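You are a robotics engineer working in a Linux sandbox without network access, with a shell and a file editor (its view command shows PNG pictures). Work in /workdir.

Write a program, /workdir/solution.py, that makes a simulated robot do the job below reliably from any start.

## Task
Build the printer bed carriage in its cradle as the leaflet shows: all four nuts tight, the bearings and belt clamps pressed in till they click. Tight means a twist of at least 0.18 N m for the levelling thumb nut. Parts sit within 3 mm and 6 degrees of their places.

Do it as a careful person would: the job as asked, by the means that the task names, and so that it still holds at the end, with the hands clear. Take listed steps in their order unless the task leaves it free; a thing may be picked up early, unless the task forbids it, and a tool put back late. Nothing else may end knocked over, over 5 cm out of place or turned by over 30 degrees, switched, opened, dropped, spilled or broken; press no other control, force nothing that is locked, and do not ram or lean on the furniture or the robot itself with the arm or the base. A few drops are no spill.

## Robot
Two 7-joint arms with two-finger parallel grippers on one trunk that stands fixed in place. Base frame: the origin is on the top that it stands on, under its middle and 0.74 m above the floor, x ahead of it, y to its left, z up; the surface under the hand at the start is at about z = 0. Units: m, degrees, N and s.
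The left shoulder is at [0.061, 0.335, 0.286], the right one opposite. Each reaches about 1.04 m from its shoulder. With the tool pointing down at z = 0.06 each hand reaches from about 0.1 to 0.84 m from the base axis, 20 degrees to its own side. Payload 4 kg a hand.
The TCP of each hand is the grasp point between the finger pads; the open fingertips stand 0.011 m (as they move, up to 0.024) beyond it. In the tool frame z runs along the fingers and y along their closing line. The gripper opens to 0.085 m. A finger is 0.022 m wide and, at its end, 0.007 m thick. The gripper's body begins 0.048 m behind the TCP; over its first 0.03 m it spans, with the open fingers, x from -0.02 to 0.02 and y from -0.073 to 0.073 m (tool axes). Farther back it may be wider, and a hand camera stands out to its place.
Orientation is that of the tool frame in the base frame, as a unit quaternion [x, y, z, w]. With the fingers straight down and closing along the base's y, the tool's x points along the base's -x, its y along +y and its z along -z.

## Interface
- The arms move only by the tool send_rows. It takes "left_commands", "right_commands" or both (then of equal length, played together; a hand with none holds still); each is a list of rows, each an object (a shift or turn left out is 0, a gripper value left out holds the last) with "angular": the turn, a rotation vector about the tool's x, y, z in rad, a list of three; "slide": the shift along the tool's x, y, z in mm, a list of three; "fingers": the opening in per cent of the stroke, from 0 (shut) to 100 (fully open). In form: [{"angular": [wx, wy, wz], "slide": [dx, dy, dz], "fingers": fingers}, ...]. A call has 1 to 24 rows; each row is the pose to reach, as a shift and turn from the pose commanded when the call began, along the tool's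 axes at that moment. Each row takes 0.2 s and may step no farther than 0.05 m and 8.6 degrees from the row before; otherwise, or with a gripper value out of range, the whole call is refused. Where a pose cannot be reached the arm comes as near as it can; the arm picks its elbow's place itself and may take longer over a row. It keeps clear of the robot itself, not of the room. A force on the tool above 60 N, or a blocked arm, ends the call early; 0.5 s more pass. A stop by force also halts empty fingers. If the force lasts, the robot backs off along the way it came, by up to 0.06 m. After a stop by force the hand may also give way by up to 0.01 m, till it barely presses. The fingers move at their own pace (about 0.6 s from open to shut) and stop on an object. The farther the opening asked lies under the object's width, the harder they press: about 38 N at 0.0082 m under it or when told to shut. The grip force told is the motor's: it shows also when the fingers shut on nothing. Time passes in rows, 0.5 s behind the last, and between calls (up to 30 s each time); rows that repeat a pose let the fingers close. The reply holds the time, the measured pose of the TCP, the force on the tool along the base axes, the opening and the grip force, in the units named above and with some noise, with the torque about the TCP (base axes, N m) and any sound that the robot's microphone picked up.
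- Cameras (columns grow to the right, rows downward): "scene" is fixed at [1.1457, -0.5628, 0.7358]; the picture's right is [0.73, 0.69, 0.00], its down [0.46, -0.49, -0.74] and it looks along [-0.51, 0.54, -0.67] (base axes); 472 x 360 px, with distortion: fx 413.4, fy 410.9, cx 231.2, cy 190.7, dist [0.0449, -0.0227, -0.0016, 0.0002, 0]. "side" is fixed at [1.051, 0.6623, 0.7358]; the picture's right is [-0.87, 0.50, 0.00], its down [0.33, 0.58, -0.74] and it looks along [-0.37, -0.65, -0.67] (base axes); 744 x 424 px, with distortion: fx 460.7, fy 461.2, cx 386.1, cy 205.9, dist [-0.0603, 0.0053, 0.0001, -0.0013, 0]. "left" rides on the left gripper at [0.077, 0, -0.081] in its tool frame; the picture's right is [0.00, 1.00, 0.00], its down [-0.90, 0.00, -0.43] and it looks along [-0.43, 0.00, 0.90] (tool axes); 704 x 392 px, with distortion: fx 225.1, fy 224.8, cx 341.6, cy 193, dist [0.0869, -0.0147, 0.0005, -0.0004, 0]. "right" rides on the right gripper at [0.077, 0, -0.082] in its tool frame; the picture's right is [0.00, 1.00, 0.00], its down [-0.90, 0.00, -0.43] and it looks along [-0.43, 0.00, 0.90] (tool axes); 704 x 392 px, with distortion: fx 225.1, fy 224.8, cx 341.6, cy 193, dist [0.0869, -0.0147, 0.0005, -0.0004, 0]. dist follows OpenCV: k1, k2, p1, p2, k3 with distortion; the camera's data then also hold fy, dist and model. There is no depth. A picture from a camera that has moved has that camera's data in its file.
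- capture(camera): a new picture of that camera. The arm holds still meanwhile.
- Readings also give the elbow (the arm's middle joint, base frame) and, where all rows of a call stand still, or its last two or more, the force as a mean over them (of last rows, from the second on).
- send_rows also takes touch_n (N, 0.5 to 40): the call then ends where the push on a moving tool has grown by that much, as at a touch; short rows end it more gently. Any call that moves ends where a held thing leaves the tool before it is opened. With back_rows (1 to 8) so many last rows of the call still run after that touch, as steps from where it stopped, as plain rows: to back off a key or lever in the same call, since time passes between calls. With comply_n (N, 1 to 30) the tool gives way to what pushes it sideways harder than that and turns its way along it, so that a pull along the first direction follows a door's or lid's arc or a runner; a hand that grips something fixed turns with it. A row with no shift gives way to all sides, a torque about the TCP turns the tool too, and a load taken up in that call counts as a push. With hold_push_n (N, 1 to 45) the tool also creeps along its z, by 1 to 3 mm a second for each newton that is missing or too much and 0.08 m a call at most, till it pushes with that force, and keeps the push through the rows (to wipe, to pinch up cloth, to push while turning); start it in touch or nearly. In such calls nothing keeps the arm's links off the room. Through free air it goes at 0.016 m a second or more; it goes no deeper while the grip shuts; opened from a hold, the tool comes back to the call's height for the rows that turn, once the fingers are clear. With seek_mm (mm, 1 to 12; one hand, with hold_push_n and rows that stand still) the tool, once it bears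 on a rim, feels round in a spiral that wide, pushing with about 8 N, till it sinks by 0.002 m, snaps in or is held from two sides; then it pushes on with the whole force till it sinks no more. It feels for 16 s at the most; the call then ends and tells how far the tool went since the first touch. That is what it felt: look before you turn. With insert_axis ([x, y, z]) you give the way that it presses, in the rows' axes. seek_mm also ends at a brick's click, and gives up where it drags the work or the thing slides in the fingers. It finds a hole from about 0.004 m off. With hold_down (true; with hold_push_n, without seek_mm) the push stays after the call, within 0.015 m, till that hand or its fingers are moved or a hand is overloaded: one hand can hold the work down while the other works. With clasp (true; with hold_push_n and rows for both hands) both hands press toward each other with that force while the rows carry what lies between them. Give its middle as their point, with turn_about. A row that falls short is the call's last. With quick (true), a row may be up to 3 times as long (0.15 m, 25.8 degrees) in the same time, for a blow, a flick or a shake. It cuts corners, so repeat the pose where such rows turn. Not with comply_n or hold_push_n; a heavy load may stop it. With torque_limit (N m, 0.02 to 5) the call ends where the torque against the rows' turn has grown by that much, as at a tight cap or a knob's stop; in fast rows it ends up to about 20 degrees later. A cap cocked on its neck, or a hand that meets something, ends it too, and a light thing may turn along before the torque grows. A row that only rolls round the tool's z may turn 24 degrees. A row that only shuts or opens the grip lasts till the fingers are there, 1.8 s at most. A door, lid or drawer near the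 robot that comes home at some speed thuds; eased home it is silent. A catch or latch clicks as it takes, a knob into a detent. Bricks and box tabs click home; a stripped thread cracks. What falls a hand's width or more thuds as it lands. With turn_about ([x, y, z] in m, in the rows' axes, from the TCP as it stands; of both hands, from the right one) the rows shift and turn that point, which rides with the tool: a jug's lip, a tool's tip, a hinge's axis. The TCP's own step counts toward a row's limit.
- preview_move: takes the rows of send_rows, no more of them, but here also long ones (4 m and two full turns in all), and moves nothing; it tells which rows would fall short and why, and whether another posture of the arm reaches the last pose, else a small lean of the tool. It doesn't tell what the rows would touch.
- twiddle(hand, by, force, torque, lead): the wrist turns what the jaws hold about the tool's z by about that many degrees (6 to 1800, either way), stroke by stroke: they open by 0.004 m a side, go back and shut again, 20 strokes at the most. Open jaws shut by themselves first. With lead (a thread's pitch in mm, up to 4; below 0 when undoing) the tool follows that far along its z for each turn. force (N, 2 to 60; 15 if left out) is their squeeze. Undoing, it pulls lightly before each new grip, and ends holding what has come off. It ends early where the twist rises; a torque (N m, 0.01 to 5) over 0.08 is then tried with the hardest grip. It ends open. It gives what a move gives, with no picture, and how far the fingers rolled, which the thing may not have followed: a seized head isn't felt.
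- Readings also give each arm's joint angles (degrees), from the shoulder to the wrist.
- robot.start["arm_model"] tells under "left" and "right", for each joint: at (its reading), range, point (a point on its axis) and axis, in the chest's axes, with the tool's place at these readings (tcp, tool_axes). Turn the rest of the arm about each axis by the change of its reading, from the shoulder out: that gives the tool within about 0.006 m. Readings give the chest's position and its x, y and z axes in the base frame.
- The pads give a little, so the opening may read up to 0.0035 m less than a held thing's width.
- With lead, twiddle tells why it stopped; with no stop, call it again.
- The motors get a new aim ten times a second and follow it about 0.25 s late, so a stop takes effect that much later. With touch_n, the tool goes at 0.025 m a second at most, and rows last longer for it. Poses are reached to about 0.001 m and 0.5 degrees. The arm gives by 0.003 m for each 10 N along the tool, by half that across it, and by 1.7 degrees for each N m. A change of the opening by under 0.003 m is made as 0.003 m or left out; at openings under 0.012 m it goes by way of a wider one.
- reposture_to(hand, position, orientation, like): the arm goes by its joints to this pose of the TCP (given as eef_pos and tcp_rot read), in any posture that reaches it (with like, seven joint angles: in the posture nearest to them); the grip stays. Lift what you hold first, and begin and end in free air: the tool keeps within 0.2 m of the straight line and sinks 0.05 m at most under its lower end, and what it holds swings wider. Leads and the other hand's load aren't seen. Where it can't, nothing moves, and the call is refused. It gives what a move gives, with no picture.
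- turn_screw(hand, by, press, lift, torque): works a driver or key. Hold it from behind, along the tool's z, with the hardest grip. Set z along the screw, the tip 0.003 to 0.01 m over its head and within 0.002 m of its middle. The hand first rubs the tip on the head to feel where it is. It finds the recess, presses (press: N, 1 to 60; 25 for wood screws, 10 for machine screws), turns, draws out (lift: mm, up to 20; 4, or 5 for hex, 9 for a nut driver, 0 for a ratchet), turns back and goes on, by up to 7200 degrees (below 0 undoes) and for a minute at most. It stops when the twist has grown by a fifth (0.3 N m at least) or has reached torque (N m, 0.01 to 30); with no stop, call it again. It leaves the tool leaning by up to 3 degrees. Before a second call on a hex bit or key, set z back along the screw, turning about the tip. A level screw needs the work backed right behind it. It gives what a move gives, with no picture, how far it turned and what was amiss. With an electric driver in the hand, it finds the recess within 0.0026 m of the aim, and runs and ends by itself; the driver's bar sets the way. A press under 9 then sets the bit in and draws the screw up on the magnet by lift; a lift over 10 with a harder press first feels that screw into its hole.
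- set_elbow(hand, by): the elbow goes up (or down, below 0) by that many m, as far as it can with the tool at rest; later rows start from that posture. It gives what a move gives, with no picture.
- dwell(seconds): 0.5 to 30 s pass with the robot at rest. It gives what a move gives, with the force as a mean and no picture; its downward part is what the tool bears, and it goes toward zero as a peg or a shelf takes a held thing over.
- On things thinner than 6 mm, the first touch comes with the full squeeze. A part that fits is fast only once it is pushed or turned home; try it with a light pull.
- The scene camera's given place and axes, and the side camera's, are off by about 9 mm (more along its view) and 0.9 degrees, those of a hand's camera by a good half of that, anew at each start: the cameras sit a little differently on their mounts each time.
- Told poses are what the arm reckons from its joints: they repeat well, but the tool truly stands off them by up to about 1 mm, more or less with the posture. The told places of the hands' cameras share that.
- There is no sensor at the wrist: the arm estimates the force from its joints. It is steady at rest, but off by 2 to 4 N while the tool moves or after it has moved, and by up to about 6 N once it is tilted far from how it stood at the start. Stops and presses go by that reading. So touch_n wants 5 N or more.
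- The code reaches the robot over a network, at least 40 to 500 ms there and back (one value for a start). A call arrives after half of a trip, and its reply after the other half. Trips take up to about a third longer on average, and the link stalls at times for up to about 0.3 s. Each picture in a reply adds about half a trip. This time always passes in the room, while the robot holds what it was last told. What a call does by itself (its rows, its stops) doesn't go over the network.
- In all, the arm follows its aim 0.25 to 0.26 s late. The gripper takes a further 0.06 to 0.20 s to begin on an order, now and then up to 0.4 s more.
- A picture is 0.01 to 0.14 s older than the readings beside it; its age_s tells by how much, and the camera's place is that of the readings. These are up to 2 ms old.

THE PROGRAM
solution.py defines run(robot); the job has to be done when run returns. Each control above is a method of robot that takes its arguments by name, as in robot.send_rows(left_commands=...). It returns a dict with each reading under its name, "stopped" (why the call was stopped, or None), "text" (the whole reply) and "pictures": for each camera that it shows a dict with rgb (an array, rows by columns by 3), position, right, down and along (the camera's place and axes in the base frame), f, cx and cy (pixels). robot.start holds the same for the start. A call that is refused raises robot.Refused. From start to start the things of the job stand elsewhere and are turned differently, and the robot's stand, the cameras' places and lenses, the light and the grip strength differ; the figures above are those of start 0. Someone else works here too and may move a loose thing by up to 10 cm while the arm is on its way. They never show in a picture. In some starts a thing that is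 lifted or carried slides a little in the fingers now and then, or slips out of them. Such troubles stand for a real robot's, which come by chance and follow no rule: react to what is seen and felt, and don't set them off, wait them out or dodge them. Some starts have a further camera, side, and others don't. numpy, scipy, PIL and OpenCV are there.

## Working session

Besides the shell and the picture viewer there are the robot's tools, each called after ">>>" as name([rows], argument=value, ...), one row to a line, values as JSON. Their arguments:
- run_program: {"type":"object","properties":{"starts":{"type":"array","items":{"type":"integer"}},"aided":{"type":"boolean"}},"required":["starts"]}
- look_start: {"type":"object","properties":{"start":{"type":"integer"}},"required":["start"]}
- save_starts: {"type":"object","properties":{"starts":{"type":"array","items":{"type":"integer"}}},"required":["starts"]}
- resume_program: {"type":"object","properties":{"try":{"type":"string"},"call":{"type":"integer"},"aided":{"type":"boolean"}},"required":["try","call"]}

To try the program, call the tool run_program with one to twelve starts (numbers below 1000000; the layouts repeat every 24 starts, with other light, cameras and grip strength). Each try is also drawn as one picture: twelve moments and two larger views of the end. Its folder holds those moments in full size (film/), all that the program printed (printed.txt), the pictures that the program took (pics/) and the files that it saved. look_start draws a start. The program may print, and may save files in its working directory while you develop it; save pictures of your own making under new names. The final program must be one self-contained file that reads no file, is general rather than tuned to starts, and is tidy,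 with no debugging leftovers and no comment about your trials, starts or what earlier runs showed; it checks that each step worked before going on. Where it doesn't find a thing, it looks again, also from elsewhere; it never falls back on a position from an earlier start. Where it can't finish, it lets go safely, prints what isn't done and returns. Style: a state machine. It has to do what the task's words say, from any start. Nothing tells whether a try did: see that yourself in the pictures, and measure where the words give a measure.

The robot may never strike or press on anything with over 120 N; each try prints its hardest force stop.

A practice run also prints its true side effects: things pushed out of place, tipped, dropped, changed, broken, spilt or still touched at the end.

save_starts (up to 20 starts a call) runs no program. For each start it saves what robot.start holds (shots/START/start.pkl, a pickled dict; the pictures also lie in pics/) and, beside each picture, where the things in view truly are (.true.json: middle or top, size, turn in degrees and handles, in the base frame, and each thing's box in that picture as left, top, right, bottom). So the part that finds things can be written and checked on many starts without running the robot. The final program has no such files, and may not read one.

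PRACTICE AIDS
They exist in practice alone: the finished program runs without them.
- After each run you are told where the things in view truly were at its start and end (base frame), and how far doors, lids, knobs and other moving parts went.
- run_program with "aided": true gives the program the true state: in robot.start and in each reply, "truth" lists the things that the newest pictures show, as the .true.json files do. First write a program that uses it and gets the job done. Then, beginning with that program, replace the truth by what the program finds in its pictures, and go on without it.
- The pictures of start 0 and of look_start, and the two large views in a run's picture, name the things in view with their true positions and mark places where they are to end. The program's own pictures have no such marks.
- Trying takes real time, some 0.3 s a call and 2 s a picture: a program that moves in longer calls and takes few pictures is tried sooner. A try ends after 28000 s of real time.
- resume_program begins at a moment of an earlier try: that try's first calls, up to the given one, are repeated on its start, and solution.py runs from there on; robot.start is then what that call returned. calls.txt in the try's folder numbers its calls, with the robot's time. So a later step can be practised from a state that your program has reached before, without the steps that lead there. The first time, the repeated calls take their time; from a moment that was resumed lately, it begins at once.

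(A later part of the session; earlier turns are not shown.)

```bash
cd /workdir && cat src/ee_find.py src/f_arm.py
```

```text
# ---------------------------------------------------------------- finding things

# How far a pose may be off, in millimetres and degrees along and about level axes.
ON_THE_BENCH = np.array([4, 4, 0.01, 0.01, 0.01, 8])
ASKEW = np.array([6, 6, 8, 5, 5, 8])
LEANING = np.array([4, 4, 4, 12, 12, 12])
Find = namedtuple("Find", "score pose")


class Part:
    def __init__(self, kind, place):
        self.kind, self.pose = kind, place
        self.fitted = False
        self.fast = False

    @property
    def middle(self):
        return carry(self.pose, middle_of(self.kind.bulk))

    @property
    def solids(self):
        return placed(self.pose, self.kind.bulk)

    @property
    def level(self):
        return any(self.pose[2, :3] @ rest[2, :3] > np.cos(4 * DEG) for rest in self.kind.rests)


def middle_of(solids):
    corners = np.vstack(solids)
    return (corners.min(0) + corners.max(0)) / 2


def colour_gains(views, cradle):
    """The gains that take a camera's colour cast out of its pictures."""
    casts = []
    for solids, neutral in SWATCHES:
        seen = np.median(np.vstack([view.rgb[view.paint(placed(cradle, solids)) & view.clear()] for view in views]), 0)
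        casts.append(np.log(seen / seen[1] / neutral))
    return np.exp(-np.mean(casts, 0))


def find_cradle(views, near=None):
    if near is None:
        chart, yaws = Chart((0.3, 0.0), np.array([0.8, 1.2]), 0.005, MAT_TOP), np.arange(0, 180, 6) * DEG
    else:
        chart, yaws = Chart(near[:2, 3], 0.2, 0.002, MAT_TOP), yaw_of(near) + np.arange(-12, 13) * DEG
    place, score = match(chart, chart.overlay(views, green), MAT[0].solids, [BOARD], yaws)
    if score < 0.45:
        raise Trouble("the cradle is not in sight")
    return place


def find_leaflet(views, bench):
    chart = Chart(carry(bench, (-0.3, 0, 0)), np.array([0.16, 0.6]), 0.002, 0.0)
    place, score = match(chart, chart.overlay(views, pale), [block(-14, 0, -210, 210, 0, 0)],
                         [block(0, 14, -210, 210, 0, 0), block(-14, 14, -300, 300, 0, 0)],
                         yaw_of(bench) + np.arange(-20, 21) * DEG)
    return place if score > 0.5 else None


def best_views(views, point, count):
    """The nearest views that have a point well inside the picture."""
    showing = [view for view in views if view.inside(view.project(point), 12)]
    return sorted(showing, key=lambda view: norm(view.eye - point))[:count]


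def find_flat(kind, views, bench, screens):
    """The pose of a large flat part, or None. It lies on the bench, unless it fits clearly better higher up."""
    layer = kind.layers[0]
    reach = np.abs(np.vstack(layer.solids)).max(0) / MM + 12
    best, least = None, 0.4
    for height, spread in ((0, ON_THE_BENCH), (0.006, ASKEW), (0.02, ASKEW), (0.034, ASKEW)):
        chart = Chart(carry(bench, middle_of([WORKPLACE])), np.ptp(WORKPLACE, axis=0)[:2] / 2 + 0.04, 0.003,
                      height + 0.004)
        guess, score = match(chart, chart.overlay(views, layer.colour, screens), layer.solids,
                             [block(-reach[0], reach[0], -reach[1], reach[1], 0, 0)], np.arange(0, 180, 3) * DEG)
        if score > 0.35:
            guess = raised(guess, height)
            found = fit(best_views(views, guess[:3, 3], 3), kind.layers, guess, guess, spread, (8, 6, 4, 2, 2), screens)
            rise = max((carry(found.pose, solid) - solid)[:, 2].max() for solid in layer.solids)
            if found.support > least and (height == 0 or rise > 0.005):
                best, least = found.pose, found.support + (0.08 if height == 0 else 0)
    return best


def spots(kind, view, clear, floor):
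    """The pixels in the middle of the spots that have the colour and the size of a small part."""
    layer = kind.layers[0]
    _, _, stats, pixels = cv2.connectedComponentsWithStats(((view.map(layer.colour) > 0.5) & clear).astype(np.uint8))
    for area, pixel in zip(stats[1:, cv2.CC_STAT_AREA], pixels[1:]):
        point = view.meet(pixel, 0.01)
        if area > 20 and floor(point) is not None:
            if 0.3 < area / max(view.paint(placed(shift(*point[:2]) @ kind.rests[0], layer.solids)).sum(), 1) < 2.8:
                yield point, pixel


def best_first(finds):
    return sorted(finds, key=lambda find: -find.score)


def centre_of(kind):
    """The middle of what shows of a small part."""
    return np.vstack(kind.layers[0].solids).mean(0)


def best_fit(kind, views, guesses, spread, screens):
    """Fits the likeliest of some guesses at the pose of a small part, and gives the best."""
    layer, clear = kind.layers[0], {view: view.clear(screens) for view in views}
    guesses = best_first(Find(resemblance(views[:2], layer, guess, clear), guess) for guess in guesses)
    if guesses[0].score < 0.3:
        return guesses[0]
    fits = [fit(views, kind.layers, guess, pose(carry(guess, centre_of(kind))), spread, (4, 3, 2), screens).pose
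            for _, guess in guesses[:6]]
    return best_first(Find(resemblance(views, layer, place, clear), place) for place in fits)[0]


def find_small(kind, views, screens, floor):
    """The small parts of a kind that lie level, the likeliest first.

    `floor` tells the height of what lies at a point, or None where no part is looked for.
    """
    middle = centre_of(kind)
    clear = {view: view.clear(screens) for view in views}
    sightings = [(view, point, pixel) for view in views for point, pixel in spots(kind, view, clear[view], floor)]
    found = []
    for view, point, pixel in sorted(sightings, key=lambda sighting: norm(sighting[0].eye - sighting[1])):
        if any(score > 0.75 and norm((carry(place, middle) - point)[:2]) < 0.016 for score, place in found):
            continue
        near = [view, *best_views([other for other in views if other is not view and other.shows(point, clear[other])],
                                  point, 2)]
        guesses = []
        for rest, turn in product(kind.rests, ANY_TURN):
            turned = shift(z=floor(point)) @ turn @ rest
            centre = carry(turned, middle)
            guesses.append(pose(view.meet(pixel, centre[2]) - centre) @ turned)
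        found.append(best_fit(kind, near, guesses, ON_THE_BENCH, screens))
    distinct = []
    for find in best_first(found):
        if find.score > 0.45 and all(norm(carry(find.pose - other.pose, middle)) > 0.014 for other in distinct):
            distinct.append(find)
    return distinct


def find_leaning(kind, views, screens, floor, point):
    """A small part near a point that may lie any way and at any height, going by close views from several sides."""
    lines = []
    for view in views:
        pixels = [pixel for _, pixel in spots(kind, view, view.clear(screens), floor)] or [view.project(point)]
        pixel = pixels[norm(pixels - view.project(point)).argmin()]
        lines.append(view.meet(pixel, np.arange(0, 0.07, MM)[:, None]))
    crossing = np.mean(lines, 0)[np.var(lines, 0).sum(1).argmin()]
    turns = [turn @ spin(Y, pitch * DEG) @ rest for rest in kind.rests for turn in ANY_TURN[::2]
             for pitch in (-40, -20, 0, 20, 40)]
    return best_fit(kind, views, [pose(crossing - carry(turn, centre_of(kind))) @ turn for turn in turns],
                    LEANING, screens)
# ---------------------------------------------------------------- moving an arm

class Arm:
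    """Commands and readings of one arm; `aim` is the pose that the tool was last told to hold."""

    def __init__(self, station, hand):
        self.station, self.hand = station, hand
        start = station.robot.start
        self.kinematics = Kinematics(start["arm_model"][hand], start)
        self.mount = inverse(self.tool) @ View(start["pictures"][hand]).pose
        self.aim = self.tool
        self.gains = np.ones(3)
        self.cradle = None
        self.load = np.zeros((0, 4))
        outward = np.sign(self.kinematics.shoulder[1]) * 35 * DEG
        self.parking = shift(*self.kinematics.shoulder[:2]) @ spin(Z, outward) @ shift(0.4, 0, 0.33) @ pointing(0, 0)

    def reading(self, name):
        return np.array(self.station.readings[f"{self.hand}_{name}"], float)

    @property
    def tool(self):
        return pose(self.reading("eef_pos"), Rotation.from_quat(self.reading("tcp_rot")).as_rotvec())

    @property
    def joints(self):
        return np.radians(self.reading("joint angles"))

    @property
    def opening(self):
        return float(np.clip(self.reading("width"), 0, STROKE))

    def balls(self, joints, hand):
        links, tool = self.kinematics.link_balls(joints)
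        return np.vstack([links, moved_balls(tool, hand)])

    def hand_and_load(self):
        return np.vstack([hand_balls(self.opening), self.load])

    def capture(self):
        """A picture whose pose is reckoned from the tool's, so that both are off in the same way."""
        self.rest()
        return self.view_of(self.station.robot.capture(camera=self.hand)["pictures"][self.hand])

    def view_of(self, picture):
        view = View(picture, self.gains)
        view.tool = self.tool
        view.mount(self.mount)
        view.screens = placed(view.tool, finger_solids(self.opening))
        return view

    def send(self, poses, fingers=None, **options):
        """One call through these poses; gives the reason for a stop, if any."""
        rows = []
        back = inverse(self.aim)
        for target, opening in zip(poses, np.broadcast_to(fingers, len(poses))):
            step = back @ target
            rows.append({"slide": (step[:3, 3] / MM).tolist(), "angular": turn_of(step).tolist()})
            if opening is not None:
                rows[-1]["fingers"] = float(np.clip(100 * opening / STROKE, 0, 100))
        stopped = self.station.call("send_rows", **{f"{self.hand}_commands": rows}, **options)["stopped"]
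        self.aim = self.tool if stopped or "hold_push_n" in options else poses[-1]
        return stopped

    def follow(self, path, stride=0.035, **options):
        """Goes through the poses of a path, in rows that are short enough; gives the reason for a stop."""
        rows = [self.aim]
        for target in path:
            first, step = rows[-1], inverse(rows[-1]) @ target
            count = int(max(norm(step[:3, 3]) / stride, norm(turn_of(step)) / (7.5 * DEG))) + 1
            rows += [between(first, target, (k + 1) / count) for k in range(count)]
        for index in range(1, len(rows), 24):
            stopped = self.send(rows[index:index + 24], **options)
            if stopped or not self.near(self.aim, 0.015):
                return stopped or "it fell short"
        return None

    def near(self, target, distance, angle=np.pi):
        step = inverse(self.tool) @ target
        return norm(step[:3, 3]) <= distance and norm(turn_of(step)) <= angle

    def go(self, *path, stride=0.035, slack=1.0, **options):
        """Follows a path through free air, where the readings tell how well the aim is known."""
        stopped = self.follow(path, stride, **options)
        arrived = not stopped and self.near(path[-1], slack * 0.006, slack * 3 * DEG)
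        if norm(self.reading("force")) < 9:
            self.aim = between(self.aim, self.tool, 0.35 if self.near(self.aim, 0.0015) else 1.0)
        if not arrived:
            raise Trouble(f"the {self.hand} arm did not arrive: {stopped or 'it fell short'}")

    def settle(self, target):
        """Takes the tool exactly over a place. The joints stick in small steps, so each new try is from higher up."""
        self.go(target, stride=0.005, touch_n=12)
        for _ in range(4):
            if apart(self.tool, target) < 0.35 * MM and self.near(target, MM, 0.2 * DEG):
                break
            if self.tool[2, 3] > target[2, 3] + 1.5 * MM:
                raise Trouble(f"the {self.hand} hand bears on something")
            self.go(raised(target, 0.003), target)

    def set_fingers(self, opening):
        self.send([self.aim], fingers=opening)

    def rest(self, seconds=0.5):
        self.station.call("dwell", seconds=seconds)

    def fits(self, target, obstacles, hand, margin):
        """Whether the arm can stand with its tool at this pose."""
        joints, strain = self.kinematics.solve(target)
        return (np.isfinite(strain[0]) and obstacles.clearance(moved_balls(target, hand)) >= margin
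                and obstacles.clearance(self.kinematics.link_balls(joints[0])[0]) >= margin)

    def lifted(self, tool, hand, height):
        """A pose over this one with all of the hand above a height, drawn in or out where reach asks for it."""
        rise = max(height - lowest(moved_balls(tool, hand)), 0.0)
        inward = np.append(self.kinematics.shoulder[:2] - tool[:2, 3], 0)
        for pull in sorted(np.arange(-0.1, 0.21, 0.01), key=abs):
            target = pose(rise * Z + pull * inward / norm(inward)) @ tool
            if np.isfinite(self.kinematics.solve(target)[1][0]):
                return target
        return None

    def glide(self, ends, hand):
        """Poses between two ends, by way of the joints, with the lowest point of the hand on an even slope."""
        first, last = self.kinematics.solve(ends)[0]
        count = int(max(np.abs(last - first).max() / (5 * DEG), norm(ends[1][:3, 3] - ends[0][:3, 3]) / 0.02)) + 2
        steps = [self.kinematics.forward(joints)[2] for joints in np.linspace(first, last, count)]
        levels = [lowest(moved_balls(step, hand)) for step in steps]
        return [raised(step, rise) for step, rise in zip(steps, np.linspace(levels[0], levels[-1], count) - levels)]

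    def route(self, target, obstacles):
        """A clear path to a pose: up, across and down. A load stays as low as the way allows."""
        hand, here = self.hand_and_load(), self.tool
        least = min(obstacles.clearance(moved_balls(end, hand)) for end in (here, target)) - MM
        heights = (0.0, 0.03 if len(self.load) else 0.06, 0.075, 0.1, 0.14, 0.2, 0.3)
        for height in heights if apart(here, target) < 0.05 else heights[1:]:
            ends = [self.lifted(end, hand, height) for end in (here, target)]
            if any(end is None for end in ends):
                continue
            steps, margin = self.glide(ends, hand), 0.012 if height else np.clip(least, 0.004, 0.012)
            needed = [next((lift for lift in np.arange(0, 0.2, 0.008)
                            if self.fits(raised(step, lift), obstacles, hand, margin)), 0.0) for step in steps[1:-1]]
            distances = np.abs(np.subtract.outer(range(len(steps)), range(len(steps))))
            lifts = ([0.0, *needed, 0.0] - 0.015 * np.maximum(distances - 1, 0)).max(1)
            path = [raised(step, lift) for step, lift in zip(steps, lifts)]
            ramps = [between(low, high, share) for low, high in ((here, path[0]), (target, path[-1]))
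                     for share in (0.3, 0.6, 1)]
            if (all(self.fits(step, obstacles, hand, margin) for step in path[1:-1])
                    and all(self.fits(step, obstacles, hand, min(0.004, least)) for step in ramps)):
                return [*path, target]
        raise Trouble(f"the {self.hand} arm has no clear way")

    def travel(self, target, obstacles):
        self.go(*self.route(target, obstacles))
        if abs(self.joints[2]) > 12 * DEG and obstacles.clearance(moved_balls(target, self.hand_and_load())) > 0.012:
            self.take_posture(target)

    def take_posture(self, target):
        """Goes by the joints to the posture with the elbow up."""
        reply = self.station.call("reposture_to", hand=self.hand, position=target[:3, 3].tolist(),
                                  orientation=Rotation.from_matrix(target[:3, :3]).as_quat().tolist(),
                                  like=np.degrees(self.kinematics.solve(target)[0][0]).tolist())
        self.aim = self.tool if reply["stopped"] else target
        if reply["stopped"]:
            raise Trouble(f"the {self.hand} arm did not arrive: {reply['stopped']}")

    def sweep_clearance(self, target, obstacles):
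        """The least gap on the way that take_posture would go."""
        first, last = self.joints, self.kinematics.solve(target)[0][0]
        hand = self.hand_and_load()
        return min(obstacles.clearance(self.balls(first + share * (last - first), hand))
                   for share in np.linspace(0.05, 1, 20))
```

```bash
cd /workdir && cat src/g_station.py src/h_plan.py
```

```text
# ---------------------------------------------------------------- the workplace

class Station:
    """The robot at its bench, and what is known of the things on the bench."""

    def __init__(self, robot):
        self.robot = robot
        self.readings = dict(robot.start)
        self.arms = [Arm(self, hand) for hand in ("left", "right")]
        self.working = []
        self.cradle = self.bench = self.leaflet = None
        self.parts = []
        self.clicked = False
        self.failed_holds = Counter()

    def call(self, name, **arguments):
        try:
            reply = getattr(self.robot, name)(**arguments)
        except self.robot.Refused as refusal:
            raise Trouble(f"{name} was refused: {refusal}") from refusal
        self.readings.update(reply)
        self.clicked |= any(sound in str(reply.get("heard")) for sound in ("snap", "click"))
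        return reply

    def obstacles(self, arm, without=(), parked=False):
        """All that this arm has to keep off; with `parked`, the other arm is taken to be out of the way."""
        room = Obstacles()
        room.add(np.eye(4), TRUNK)
        if self.cradle is None:
            room.add(np.eye(4), [UNKNOWN_BENCH])
        else:
            room.add(self.cradle, [BOARD, *STOPS])
            room.add(self.bench, SURROUNDINGS)
            room.add(*((self.bench, LEAFLET_ANYWHERE) if self.leaflet is None else (self.leaflet, LEAFLET)))
        for other in self.arms:
            room.add_balls(np.array([(*other.kinematics.shoulder[:2], z, 0.05) for z in np.arange(0, 0.21, 0.04)]))
            if other is not arm and not (parked and other in self.working):
                balls = other.balls(other.joints, other.hand_and_load())
                room.add_balls(balls[balls[:, 3] > 0] + (0, 0, 0, 0.02))
        for part in self.parts:
            if part not in without:
                room.add(part.pose, part.kind.bulk)
        return room

    def park(self, arm):
        if not arm.near(arm.parking, 0.02):
            arm.travel(arm.parking, self.obstacles(arm))

    def make_way(self, arm):
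        for other in self.working:
            if other is not arm:
                self.park(other)

    def unfold(self, arm):
        """Takes an arm from whatever posture it is in to its parking place, with the elbow up."""
        for lift in (0.0, 0.06, 0.12):
            target = raised(arm.parking, lift)
            if arm.tool[2, 3] < target[2, 3]:
                arm.follow([raised(arm.tool, target[2, 3] - arm.tool[2, 3])])
            if arm.sweep_clearance(target, self.obstacles(arm)) > 0.005:
                arm.take_posture(target)
                return
        raise Trouble(f"the {arm.hand} arm has no room to unfold")

    def look(self, arm, choices):
        """A picture from the best of some tool poses, given with their costs; None if the arm can reach none."""
        self.make_way(arm)
        room, hand = self.obstacles(arm), arm.hand_and_load()
        poses, costs = zip(*choices)
        costs = costs + arm.kinematics.solve(poses)[1]
        for index in np.argsort(costs)[:min(60, np.isfinite(costs).sum())]:
            if arm.fits(poses[index], room, hand, 0.02):
                arm.travel(poses[index], room)
                return arm.capture()
        return None

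    def nearest_arm(self, point):
        return min(self.working, key=lambda arm: norm(arm.kinematics.shoulder[:2] - point[:2]))

    def look_down(self, point, distance, arm, heading, slant=0.0):
        """A picture of a point from straight above or at a slant, as nearly as the arm can manage."""
        sight = CAMERA_LOOKS - 0.1 * CAMERA_DOWN
        choices = [(pose(point) @ pointing(turn, lean) @ pose(-distance * sight - CAMERA_AT),
                    3 * (lean + slant - 22 * DEG) ** 2 + 1 - np.cos(turn - heading))
                   for turn in np.arange(0, 360, 15) * DEG for lean in np.arange(-30, 61, 7.5) * DEG]
        return self.look(arm, choices)

    def view_round(self, arm):
        """Pictures of all that lies within an arm's reach."""
        base = shift(*arm.kinematics.shoulder[:2])
        side = np.sign(base[1, 3])
        views = [self.look(arm, [(base @ spin(Z, side * heading * DEG) @ shift(reach, 0, 0.38) @ pointing(0, 25 * DEG),
                                  -reach) for reach in (0.3, 0.4, 0.5)]) for heading in (80, 20, -30)]
        self.park(arm)
        return [view for view in views if view is not None]

    def view_cradle(self, arm):
        """Pictures of the cradle with the hand rolled to several sides."""
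        centre = self.cradle[:3, 3] + MAT_TOP * Z
        outward = centre[:2] - arm.kinematics.shoulder[:2]
        views = []
        for swing, roll, distance in ((0, -100, 0.11), (30, -30, 0.15), (0, 0, 0.08), (-30, 30, 0.15), (0, 100, 0.11)):
            heading = np.arctan2(outward[1], outward[0]) + swing * DEG
            views.append(self.look(arm, [
                (pose(centre) @ pointing(heading, lean) @ spin(Z, roll * DEG) @ shift(z=-distance), 2 * lean ** 2)
                for lean in np.arange(-40, 61, 5) * DEG]))
        return [view for view in views if view is not None]

    def view_bench(self, arm, points, distance):
        """Pictures of those points of the bench that lie on this arm's side."""
        points = [point for point in carry(self.bench, points) if self.nearest_arm(point) is arm]
        views = [self.look_down(point, distance, arm, yaw_of(self.bench)) for point in points]
        return [view for view in views if view is not None]

    def calibrate(self, arm):
        """Finds how an arm's camera sits and tints; gives the pictures that this took."""
        near = self.view_cradle(arm)
        far = self.view_bench(arm, OVERVIEW, 0.33)
        if len(near) < 3:
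            raise Trouble(f"the {arm.hand} arm cannot view the cradle")
        arm.mount, arm.cradle = calibrate(near + far, arm.mount, find_cradle(near, self.cradle))
        arm.gains = colour_gains(near, arm.cradle)
        for view in near + far:
            view.mount(arm.mount)
            view.balance(arm.gains)
        self.set_cradle(arm.cradle)
        return far + near[1::2]

    def set_cradle(self, cradle):
        self.cradle = cradle
        self.bench = max((cradle @ spin(Z, side * 90 * DEG) for side in (1, -1)), key=lambda frame: frame[0, 0])

    # ------------------------------------------------------------ keeping track of the parts

    def of_kind(self, kind):
        return [part for part in self.parts if part.kind is kind]

    def floor(self, point):
        """The height of what a loose part would lie on at a point; None outside the workplace."""
        if not covers(self.bench, [WORKPLACE], point):
            return None
        sheets = [(self.cradle, BOARD)] + [(part.pose, sheet) for part in self.parts if part.kind in FLAT
                                           for sheet in part.kind.layers[0].solids]
        return max([0.0] + [carry(place, sheet)[:, 2].max() for place, sheet in sheets
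                            if covers(place, [sheet], point)])

    def resting(self, place):
        """How a bearing lies at a place: level, or with one end up on the edge of something."""
        along = np.linspace(-0.022, 0.022, 23)
        heights = np.array([self.floor(point) or 0.0 for point in carry(place, np.outer(along, X))])
        slopes = np.arange(-20, 21) * 0.015
        middles = (heights - np.outer(slopes, along)).max(1)
        best = np.argmin(middles + 1e-4 * np.abs(slopes))
        return (shift(*place[:2, 3], middles[best]) @ spin(Z, yaw_of(place)) @ spin(Y, -np.arctan(slopes[best]))
                @ BEARING.rests[0])

    def screens(self, kind):
        """What may hide a part of this kind in a picture, or look like it."""
        solids = [*TRUNK, *(rod(*arm.kinematics.shoulder[:2] / MM, 0, 340, 50, 12) for arm in self.arms)]
        if self.leaflet is not None:
            solids += placed(self.leaflet, LEAFLET)
        if kind in (BEARING, REST):
            solids += placed(self.cradle, STOPS)
            solids += [solid for part in self.parts if part.kind in FLAT for solid in part.solids]
        return solids + [solid for part in self.parts if part.fitted and (part.kind in SMALL or kind is CLAMP)
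                         for solid in part.solids]

    def search(self, kind, views):
        """The loose parts of a kind that these pictures show, the likeliest first."""
        if kind in FLAT:
            places = [find_flat(kind, views, self.bench, self.screens(kind))]
        else:
            places = [place for _, place in find_small(kind, views, self.screens(kind), self.floor)]
        return [Part(kind, place) for place in places if place is not None]

    def take_stock(self, views):
        """Lists the loose parts anew."""
        self.parts = [part for part in self.parts if part.fitted]
        for kind in FLAT + SMALL:
            missing = kind.count - len(self.of_kind(kind))
            self.parts += self.search(kind, views)[:missing] if missing else []

    def loose(self, kind):
        return [part for part in self.of_kind(kind) if not part.fitted]

    def view_closely(self, point, slant=0.0):
        """Pictures of a point from two sides."""
        arm = self.nearest_arm(point)
        outward = point[:2] - arm.kinematics.shoulder[:2]
        views = [self.look_down(point, 0.16, arm, np.arctan2(outward[1], outward[0]) + swing * DEG, slant)
                 for swing in (-60, 60)]
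        if None in views:
            raise Trouble("no camera can be brought close")
        return views

    def inspect(self, part):
        """Finds from close by how a small part lies, and whether it leans on something."""
        kind, point, screens = part.kind, part.middle, self.screens(part.kind)
        views = self.view_closely(point)
        best = next((find for find in find_small(kind, views, screens, self.floor)
                     if norm(carry(find.pose, centre_of(kind)) - point) < 0.03), Find(0.0, part.pose))
        if kind is BEARING:
            best = best._replace(pose=self.resting(best.pose))
        elif best.score < 0.78:
            views = self.view_closely(point, 30 * DEG) + views
            level = best_fit(kind, views, [best.pose], ON_THE_BENCH, screens)
            leaning = find_leaning(kind, views, screens, self.floor, point)
            best = leaning if leaning.score > level.score + 0.08 else level
        if best.score < 0.45:
            raise Trouble(f"the {kind.name} is not where it should be")
        part.pose = best.pose
        self.measure(part, views)

    def confirm(self, part, view):
        """Measures a part where it was just left; if one picture leaves a doubt, looks again from two sides."""
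        expected = part.pose
        with suppress(Trouble):
            self.measure(part, [view])
            if apart(part.pose, expected) < 0.003:
                return
        part.pose = expected
        self.measure(part, self.view_closely(part.middle))

    def measure(self, part, views):
        """Finds from close pictures where exactly a part is."""
        bottom = np.vstack(part.solids)[:, 2].min()
        around = [solid for other in self.parts if other is not part for solid in other.solids]
        screens = [solid for solid in around + placed(self.cradle, STOPS) if solid[:, 2].max() > bottom + 0.006]
        round_from_above = part.kind in (SPRING, NUT) and abs(part.pose[2, 2]) > 0.99
        spread = ON_THE_BENCH * (1, 1, 1, 1, 1, 0.001 if round_from_above else 1)
        frame = pose(part.middle, Z * yaw_of(part.pose))
        found = fit(views, part.kind.layers, part.pose, frame, spread, (10, 6, 3, 2), screens)
        if found.support < (0.35 if part.fast else 0.5) and (part.kind in FLAT or resemblance(
                views, part.kind.layers[0], found.pose, {view: view.clear(screens) for view in views}) < 0.45):
            raise Trouble(f"the {part.kind.name} is not where it should be")
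        part.pose = found.pose
        return found
# ---------------------------------------------------------------- planning how a part gets to its place

JAW_GAP = 0.004
Move = namedtuple("Move", "arm grasp start end goal cost")


def over(tool):
    """The pose from which the hand looks at a part before taking it."""
    return raised(tool, 0.022) @ shift(z=-0.025)


def free_spots(station, part):
    """Some well spread places on the bare bench where a part can be set down and taken anew."""
    grid = carry(station.bench, [(x, y, 0.01) for x in np.arange(-0.28, 0.11, 0.02)
                                 for y in np.arange(-0.42, 0.43, 0.02)])
    radius = norm(np.vstack(part.kind.bulk) - middle_of(part.kind.bulk)).max()
    room = station.obstacles(None, [part], parked=True)
    gaps = room.gaps(np.column_stack([grid, np.full(len(grid), radius)]))
    stretch = sum(np.abs(norm(grid[:, :2] - arm.kinematics.shoulder[:2]) - 0.48) for arm in station.working)
    spots = []
    for index in np.argsort(0.1 * stretch - np.minimum(gaps, 0.08)):
        if gaps[index] > 0.022 and all(norm(grid[index] - spot) > 0.11 for spot in spots):
            spots.append(grid[index])
    return [shift(*spot[:2]) for spot in spots[:6]]


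def stages(station, part):
    """The ways in which a part can be set down on the bare bench."""
    kind = part.kind
    return [spot @ spin(Z, yaw) @ rest for spot in free_spots(station, part) for rest in kind.rests
            for yaw in np.arange(0, 360, 360 if len(kind.symmetries) > 4 and abs(rest[2, 2]) > 0.9 else 20) * DEG]


def plan_move(station, part, goals, final=None):
    """The first move of the cheapest chain of moves that takes a part to one of the goals.

    Between moves the part is set down on a free spot, in any way that it can lie. In the graph of the search,
    each place of the part is joined to each hold (an arm and a grasp) that works there. If a `final` hold is
    given, only that one may be used at the goals.
    """
    kind = part.kind
    places = np.array([part.pose, *goals, *stages(station, part)])
    holds = list(product(station.working, kind.grasps))
    rooms = {arm: station.obstacles(arm, [part], parked=True) for arm in station.working}
    hands = [np.vstack([hand_balls(grasp.width + gap) for gap in (0, 2 * JAW_GAP)]) for _, grasp in holds]

    tools = places[:, None, None] @ np.array(kind.symmetries) @ np.array([grasp.tool for _, grasp in holds])[:, None]
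    costs = np.full(tools.shape[:3], np.inf)
    for index, (arm, grasp) in enumerate(holds):
        heights = tools[:, index, :, 2] @ np.column_stack([hands[index][:, :3], np.ones(len(hands[index]))]).T
        above = (heights - hands[index][:, 3]).min(-1) > 0.5 * MM
        if final is not None and not (arm is final.arm and grasp is final.grasp):
            above[1:1 + len(goals)] = False
        if above.any():
            strains = [arm.kinematics.solve(raised(tools[:, index][above], lift))[1] for lift in (0.0, 0.04)]
            costs[:, index][above] = 0.7 + grasp.cost + station.failed_holds[arm, id(grasp)] + np.maximum(*strains)

    def surcharge(place, hold, turn):
        """Infinite where the hand has no room, and a little where it has to be taken from a tight spot."""
        arm, tool, hand = holds[hold][0], tools[place, hold, turn], hands[hold]
        if not all(arm.fits(step, rooms[arm], hand, 0.5 * MM) for step in (tool, raised(tool, 0.012), over(tool))):
            return np.inf
        return float(place == 0 and rooms[arm].gaps(moved_balls(raised(tool, 0.002), hand)).min() < 0.0025)

    checked = set()
    for _ in range(900):
        graph = np.zeros((len(places) + len(holds),) * 2)
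        graph[:len(places), len(places):] = np.nan_to_num(costs.min(2), posinf=0)
        totals, before = dijkstra(graph, directed=False, indices=0, return_predecessors=True)
        goal = int(np.argmin(totals[1:1 + len(goals)]))
        if np.isinf(totals[1 + goal]):
            break
        chain = [1 + goal]
        while chain[0] != 0:
            chain.insert(0, before[chain[0]])
        links = [(min(pair), max(pair) - len(places)) for pair in zip(chain, chain[1:])]
        links = [(*link, int(costs[link].argmin())) for link in links]
        if checked.issuperset(links):
            arm, grasp = holds[links[0][1]]
            return Move(arm, grasp, tools[links[0]], tools[links[1]], goal if len(links) == 2 else None,
                        totals[1 + goal])
        for link in links:
            while link not in checked and np.isfinite(costs[link]):
                costs[link] += surcharge(*link)
                checked.add(link)
                link = (*link[:2], int(costs[link[:2]].argmin()))
    raise Trouble(f"no hand can take the {kind.name} to its place")


Swing = namedtuple("Swing", "arm grasp yaw span")


def plan_swing(station, place):
    """How a hand can turn a nut at this place: clockwise from `yaw` through `span`.

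    Far studs are out of reach for an upright hand, so the hand leans and swings round the stud on a cone.
    """
    choices = []
    for arm, grasp in product(station.working, TURNING_GRASPS):
        tools = np.array([place @ turn @ grasp.tool for turn in ANY_TURN])
        strains = np.maximum(*(arm.kinematics.solve(raised(tools, lift))[1] for lift in (0.0, 0.04)))
        for first, steps in product(range(len(tools)), (4, 6, 8)):
            sweep = np.arange(first, first - steps - 1, -1)
            choices.append((strains[sweep].max() + 3 * grasp.cost + 5 / steps, arm, grasp, tools[sweep]))
    rooms = {arm: station.obstacles(arm, [nut for nut in station.of_kind(NUT) if apart(nut.pose, place) < 0.01],
                                    parked=True) for arm in station.working}
    for cost, arm, grasp, tools in sorted(choices, key=lambda choice: choice[0]):
        hand = hand_balls(grasp.width + 2 * JAW_GAP)
        if np.isfinite(cost) and all(arm.fits(tool, rooms[arm], hand, MM) for tool in (*tools, over(tools[0]))):
            return Swing(arm, grasp, yaw_of(tools[0] @ inverse(grasp.tool)), (len(tools) - 1) * 15 * DEG)
    raise Trouble("no hand can turn a nut there")
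```

```bash
cd /workdir && cat src/i_handle.py src/j_job.py
```

```text
# ---------------------------------------------------------------- handling parts

IN_THE_HAND = np.array([2, 0.5, 2, 1, 6, 1])
TOUCH = 6


class Hold:
    """A part in a hand; `seat` is its pose in the tool frame, and `seen` how it showed when it was taken."""

    def __init__(self, station, part, move):
        self.station, self.part, self.arm, self.grasp = station, part, move.arm, move.grasp
        self.seat = self.seen = inverse(move.grasp.tool)
        self.origin, self.landing = move.start @ self.seat, move.end @ self.seat
        self.opening = move.grasp.width + 2 * JAW_GAP
        part.pose = self.origin

    @property
    def gripping(self):
        return self.arm.reading("grasp_force") > 5 and self.arm.opening > 0.004

    @property
    def crosswise(self):
        """Whether a standing clamp is a quarter turn from how it was thought to be; its head is nearly square."""
        return (self.part.kind is CLAMP and tilt_of(self.origin) < 0.1
                and (self.arm.opening > 0.017) != (self.grasp.width > 0.017))

    def tool_for(self, place):
        return place @ inverse(self.seat)

    def approach(self):
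        """Looks at the part from close by and brings the open fingers down round it."""
        station, part, arm = self.station, self.part, self.arm
        station.make_way(arm)
        arm.set_fingers(self.opening)
        arm.travel(over(self.tool_for(part.pose)), station.obstacles(arm))
        expected = part.pose
        station.measure(part, [arm.capture()])
        if apart(part.pose, expected) > 0.008:
            raise Trouble(f"the {part.kind.name} has moved")
        self.origin, tool = part.pose, self.tool_for(part.pose)
        arm.settle(raised(tool, 0.012))
        if arm.follow([tool], stride=0.002, touch_n=TOUCH) and not arm.near(tool, 0.002):
            raise Trouble(f"the fingers met something beside the {part.kind.name}")

    def take(self):
        arm, kind = self.arm, self.part.kind
        self.approach()
        arm.set_fingers(0.0)
        if abs(arm.opening - self.grasp.width + 0.001) > 0.003:
            arm.set_fingers(max(self.opening, arm.opening + 2 * JAW_GAP))
            raise Trouble(f"the fingers missed the {kind.name}")
        self.seat = self.seen = pose((inverse(arm.tool) @ self.tool_for(self.origin))[:3, 3] * (1, 0, 1)) @ self.seat
        self.seen = self.sight(arm.capture()).pose
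        if kind in FLAT:
            self.seat = self.seen
        arm.load = moved_balls(self.seat, balls_of(kind.bulk))
        arm.go(raised(arm.aim, 0.02), stride=0.006)
        self.feel()

    def feel(self):
        if not self.gripping:
            raise Trouble(f"the {self.part.kind.name} slipped out of the fingers")

    def sight(self, view):
        """How the part sits in the hand, going by a picture."""
        found = fit([view], self.part.kind.layers, view.tool @ self.seen, view.tool, IN_THE_HAND, (8, 4, 2, 2))
        return found._replace(pose=inverse(view.tool) @ found.pose)

    def bring_over(self, place, height):
        """Takes the part over a place; gives a picture from there, and follows the part if it has slid."""
        self.arm.travel(self.tool_for(raised(place, height)), self.station.obstacles(self.arm, [self.part]))
        view = self.arm.capture()
        self.feel()
        found = self.sight(view)
        if self.part.kind in FLAT and found.support > 0.5:
            self.seat = self.seen = found.pose
        self.part.pose = view.tool @ self.seat
        return view

    def height_over(self, place):
        self.part.pose = self.arm.tool @ self.seat
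        return self.part.pose[2, 3] - place[2, 3]

    def lower(self, place, start):
        """Lowers the part straight to a place till it bears; gives how far over that place it is then."""
        self.arm.settle(self.tool_for(raised(place, start)))
        self.feel()
        self.arm.follow([self.tool_for(raised(place, -0.002))], stride=0.0015, touch_n=TOUCH)
        return self.height_over(place)

    def insert(self, place, depth):
        """Lowers the part into its seat, feeling for the way in if it bears on the rim; gives the height left."""
        arm, self.station.clicked = self.arm, False
        if self.lower(place, depth + 0.004) > depth / 2:
            arm.send([arm.aim] * 3, seek_mm=3, hold_push_n=8, insert_axis=(-arm.aim[2, :3]).tolist())
        return self.height_over(place)

    def let_go(self):
        self.arm.set_fingers(max(self.opening, self.arm.opening + 2 * JAW_GAP))
        self.arm.load = np.zeros((0, 4))
        tool = self.arm.aim
        self.arm.go(raised(tool, 0.012), over(tool), stride=0.008, slack=2.5)

    def put_down(self, place):
        self.bring_over(place, 0.02)
        if self.lower(place, 0.01) > 0.008:
            raise Trouble(f"something is in the way of the {self.part.kind.name}")
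        self.let_go()
        self.part.pose = place


def plan_press(station, part):
    """An arm, and the pose at which its shut fingertips just touch the top of a part.

    A flat top takes the lowest edge of leaning fingers. A bearing takes their ends, which then lean across it.
    """
    top = pose(np.append(part.middle[:2], np.vstack(part.solids)[:, 2].max()))
    choices = []
    for arm, turn, lean in product(station.working, ANY_TURN, LEANS):
        on_edge = lean != 0 and part.kind is not BEARING
        tool = top @ turn @ pinch(0, lean, 0, (0, 0) if on_edge else (11, -11 * abs(np.sin(lean)))).tool
        if lean == 0 or on_edge or abs(tool[:3, 1] @ part.pose[:3, 0]) > 0.85:
            choices.append((arm, tool, 3 * lean ** 2 + 0.2 * apart(arm.tool, tool)
                            + max(arm.kinematics.solve([raised(tool, 0.02), raised(tool, -0.03)])[1])))
    for arm, tool, cost in sorted(choices, key=lambda choice: choice[2]):
        if np.isfinite(cost) and arm.fits(tool, station.obstacles(arm, [part], parked=True), hand_balls(0.0), 0.002):
            return arm, tool
    raise Trouble(f"no hand can press on the {part.kind.name}")


def press_home(station, part):
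    """Presses on a part, harder step by step, till it clicks. The arm gives far under such a push."""
    arm, tool = plan_press(station, part)
    station.make_way(arm)
    arm.set_fingers(0.0)
    arm.travel(raised(tool, 0.02), station.obstacles(arm))
    arm.go(raised(tool, 0.008), stride=0.01)
    for depth in np.arange(0.0, 0.045, 0.004):
        against_sliding = (arm.aim - tool)[:2, 3] - 0.5 * (arm.tool - tool)[:2, 3]
        stopped = arm.send([between(arm.aim, shift(*against_sliding, -depth) @ tool, share) for share in (0.5, 1)])
        if stopped or station.clicked or norm(arm.reading("force")) > 40 or apart(arm.tool, tool) > 0.007:
            break
    arm.send([between(arm.aim, raised(tool, 0.008), share) for share in np.linspace(0.2, 1, 5)])
    arm.go(raised(tool, 0.03), stride=0.01)


THREAD_LEAD = 0.0008
SEATED_TWIST = 0.13


def stroke(swing, place, span):
    """Swings the open hand back round a nut, grips it with all its force, turns it and lets go.

    Gives the twist that was left at the end: how much the torque dropped as the fingers opened.
    """
    arm, grasp = swing.arm, swing.grasp

    def arc(first, last, press):
        return [pose(place[:3, 3] - press * Z, Z * (swing.yaw - angle)) @ grasp.tool
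                for angle in np.linspace(first, last, int(abs(last - first) / (8.2 * DEG)) + 2)[1:]]

    turned = -yaw_of(spin(Z, -swing.yaw) @ arm.aim @ inverse(grasp.tool))
    if arm.send(arc(turned, 0, 0)) or arm.send([arm.aim, *arc(0, span, MM)], fingers=0.0):
        raise Trouble("the hand was stopped while it turned a nut")
    if abs(arm.opening - grasp.width + 0.001) > 0.003:
        raise Trouble("the nut is not between the fingers")
    loaded = arm.reading("torque")[2]
    arm.set_fingers(grasp.width + 2 * JAW_GAP)
    return loaded - arm.reading("torque")[2]


def tighten(swing, place):
    """Turns a nut down its stud to a place and on till the pads slip, which takes more twist than the job asks.

    One reading of the twist is too noisy to tell a seated nut from a free one, and it varies with how the pads
    lie on the knurl, so the mean of several short strokes of different lengths is taken.
    """
    height = (swing.arm.aim @ inverse(swing.grasp.tool))[2, 3] - place[2, 3]
    for turns in (7, 2, 2):
        for _ in range(round(turns * 2 * np.pi / swing.span)):
            stroke(swing, raised(place, height), swing.span)
            height = max(height - THREAD_LEAD * swing.span / (2 * np.pi), 0.0)
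        if np.mean([stroke(swing, place, span * DEG) for span in range(12, 34, 3)]) > SEATED_TWIST:
            return
    raise Trouble("a nut does not get tight")
# ---------------------------------------------------------------- the job

PATIENCE = 8


class Job:
    """The state machine. Each state is a method that does one step, checks it and returns the next state."""

    def __init__(self, robot):
        self.station = Station(robot)
        self.calibrated = False
        self.part = self.hold = self.swing = None
        self.troubles = 0

    def run(self, state):
        while state is not None:
            try:
                state = state()
            except (Trouble, ValueError, cv2.error) as trouble:
                state = self.after(trouble)

    def after(self, trouble):
        print(f"Trouble: {trouble}.")
        self.troubles += 1
        if self.troubles > PATIENCE:
            return self.finish
        return self.recover if self.calibrated else self.locate_again

    # ------------------------------------------------------------ what is due

    def base_of(self, kind):
        return self.station.of_kind(ASSEMBLY[kind].base)[0]

    def free_seats(self, kind):
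        frame = self.station.cradle if kind is BED else self.base_of(kind).pose
        taken = [part.pose for part in self.station.of_kind(kind) if part.fitted]
        return [frame @ seat for seat in ASSEMBLY[kind].seats
                if all(apart(frame @ seat, place) > 0.015 for place in taken)]

    @property
    def due(self):
        """The kind of part that the leaflet's first unfinished step is about."""
        for kind in ASSEMBLY:
            if sum(part.fast for part in self.station.of_kind(kind)) < kind.count:
                return kind
        return None

    @property
    def unfastened(self):
        return next((part for part in self.station.parts if part.fitted and not part.fast), None)

    def in_the_way(self, part):
        return part.kind in SMALL and not part.fitted and covers(self.station.cradle, [BOARD], part.middle, 0.005)

    def choose(self):
        if self.due is None:
            return self.finish
        if self.unfastened is not None:
            return self.tighten_nut if self.due is NUT else self.press_in
        if not self.station.loose(self.due):
            return self.look_again
        seat = self.free_seats(self.due)[0]
        parts = ([part for part in self.station.parts if self.in_the_way(part)]
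                 or sorted(self.station.loose(self.due), key=lambda part: apart(part.pose, seat)))
        self.part = parts[self.troubles % len(parts)]
        return self.inspect_part if self.part.kind in SMALL else self.fit_part

    # ------------------------------------------------------------ looking round

    def locate(self):
        station = self.station
        pictures = dict(station.robot.start["pictures"])
        views = [arm.view_of(pictures.pop(arm.hand)) for arm in station.arms]
        station.set_cradle(find_cradle(views + [View(picture) for picture in pictures.values()]))
        return self.calibrate

    def locate_again(self):
        """Looks for the cradle with each hand in turn, from high up."""
        station = self.station
        station.cradle = None
        for arm in station.arms:
            station.unfold(arm)
        station.set_cradle(find_cradle([view for arm in station.arms for view in station.view_round(arm)]))
        return self.calibrate

    def calibrate(self):
        """Readies the arms that reach the cradle, and finds the parts."""
        station = self.station
        station.working = [arm for arm in station.arms
                           if norm(arm.kinematics.shoulder[:2] - station.cradle[:2, 3]) < 0.88]
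        for arm in station.arms:
            station.unfold(arm)
        views = [view for arm in station.working for view in station.calibrate(arm)]
        station.leaflet = find_leaflet(views, station.bench)
        station.take_stock(views)
        self.calibrated, self.troubles = True, 0
        return self.choose

    def survey(self):
        station = self.station
        views = [view for arm in station.working for view in station.view_bench(arm, [*OVERVIEW, (0, 0, 0)], 0.33)]
        station.take_stock(views)
        return self.choose

    def look_again(self):
        """Goes over the bench from lower down till the part that is due shows."""
        station = self.station
        station.take_stock([view for arm in station.working for view in station.view_bench(arm, CLOSE_VIEWS, 0.24)])
        if not station.loose(self.due):
            raise Trouble(f"no {self.due.name} is in sight")
        return self.choose

    def inspect_part(self):
        self.station.inspect(self.part)
        if self.in_the_way(self.part) or not self.part.level:
            return self.set_aside
        if self.part.kind is not self.due:
            return self.choose
        return self.fit_nut if self.due is NUT else self.fit_part

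    # ------------------------------------------------------------ assembling

    def take(self, goals, final=None):
        """Takes the chosen part, and sets it down and takes it anew till it is held right for a goal."""
        station, part = self.station, self.part
        for _ in range(7):
            move = plan_move(station, part, goals, final)
            self.hold = Hold(station, part, move)
            self.hold.take()
            if move.goal is None:
                self.hold.put_down(self.hold.landing)
            elif self.hold.crosswise:
                self.hold.put_down(self.hold.origin)
                part.pose = part.pose @ spin(Z, 90 * DEG)
            else:
                return self.hold
        raise Trouble(f"the {part.kind.name} does not come to lie right")

    def set_aside(self):
        """Lays a part that is on the cradle, or that leans on something, on the bare bench."""
        part = self.part
        hold = self.take(stages(self.station, part))
        hold.put_down(hold.landing)
        self.hold = None
        self.station.confirm(part, hold.arm.capture())
        return self.choose

    def fit_part(self):
        """Lays the bed, a spring, the plate, a bearing or a belt clamp into its seat."""
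        station, kind = self.station, self.due
        depth = ASSEMBLY[kind].depth
        hold = self.take(self.free_seats(kind))
        view = hold.bring_over(hold.landing, depth + 0.01)
        if kind is BED:
            place = hold.arm.cradle @ inverse(station.cradle) @ hold.landing
        else:
            base = self.base_of(kind)
            seat = inverse(base.pose) @ hold.landing
            station.measure(base, [view])
            place = base.pose @ seat
        if hold.insert(place, depth) > depth / 2:
            raise Trouble(f"the {kind.name} does not go in")
        hold.let_go()
        part, self.hold = hold.part, None
        part.pose = place
        if kind not in (BEARING, CLAMP):
            station.confirm(part, hold.arm.capture())
            if apart(part.pose, place) > 0.004:
                raise Trouble(f"the {kind.name} lies beside its place")
            part.fast, self.troubles = True, 0
        part.fitted = True
        return self.choose

    def press_in(self):
        part = self.unfastened
        if not self.station.clicked:
            press_home(self.station, part)
        part.fast = self.station.clicked
        if not part.fast:
            part.fitted = self.troubles < 2
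            raise Trouble(f"the {part.kind.name} does not click in")
        self.troubles = 0
        return self.choose

    def fit_nut(self):
        """Sets a nut on a stud, aiming by pictures of the bed from both ends of the hand's swing."""
        station, bed = self.station, self.base_of(NUT)
        goal = self.free_seats(NUT)[0]
        seat, swing = inverse(bed.pose) @ goal, plan_swing(station, raised(goal, -NUT_ENTRY))
        hold = self.take([goal], swing)
        station.measure(bed, [hold.bring_over(pose(goal[:3, 3], Z * yaw), 0.018)
                              for yaw in (swing.yaw - swing.span, swing.yaw)])
        place = pose((bed.pose @ seat)[:3, 3], Z * swing.yaw)
        if not -0.0015 < hold.insert(place, ASSEMBLY[NUT].depth) < 0.008:
            raise Trouble("the thumb nut does not go on its stud")
        hold.part.pose = shift(*(hold.part.pose + place)[:2, 3] / 2, place[2, 3] - NUT_ENTRY)
        hold.part.fitted, self.swing = True, swing
        hold.arm.load = np.zeros((0, 4))
        return self.tighten_nut

    def tighten_nut(self):
        station, nut = self.station, self.unfastened
        if self.hold is None:
            nut.fitted = False
            station.measure(nut, station.view_closely(nut.middle))
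            nut.fitted = True
            tool = pose(nut.pose[:3, 3], Z * self.swing.yaw) @ self.swing.grasp.tool
            self.hold = Hold(station, nut, Move(self.swing.arm, self.swing.grasp, tool, tool, 0, 0.0))
            self.hold.approach()
        tighten(self.swing, nut.pose)
        nut.fast, self.troubles = True, 0
        self.hold.let_go()
        self.hold = None
        return self.choose

    # ------------------------------------------------------------ when things go wrong

    def free_hands(self):
        """Sets down what is held and draws the hand back."""
        hold, self.hold = self.hold, None
        if hold is None:
            return
        self.station.failed_holds[hold.arm, id(hold.grasp)] += 0.4
        try:
            if hold.gripping and not hold.part.fitted:
                hold.arm.go(raised(hold.arm.aim, 0.035), stride=0.006)
                hold.put_down(hold.origin)
                return
        except Trouble as trouble:
            print(f"Trouble: {trouble}.")
        hold.let_go()

    def recover(self):
        self.free_hands()
        return self.survey

    def finish(self):
        self.troubles = PATIENCE
        try:
            self.free_hands()
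            for arm in self.station.working:
                self.station.park(arm)
        except Trouble as trouble:
            print(f"Trouble: {trouble}.")
        for kind in ASSEMBLY:
            done = sum(part.fast for part in self.station.of_kind(kind))
            if done < kind.count:
                print(f"Not done: {kind.name}, {done} of {kind.count} fitted.")
        if self.due is None:
            print("The bed carriage is built.")


def run(robot):
    job = Job(robot)
    job.run(job.locate)
```

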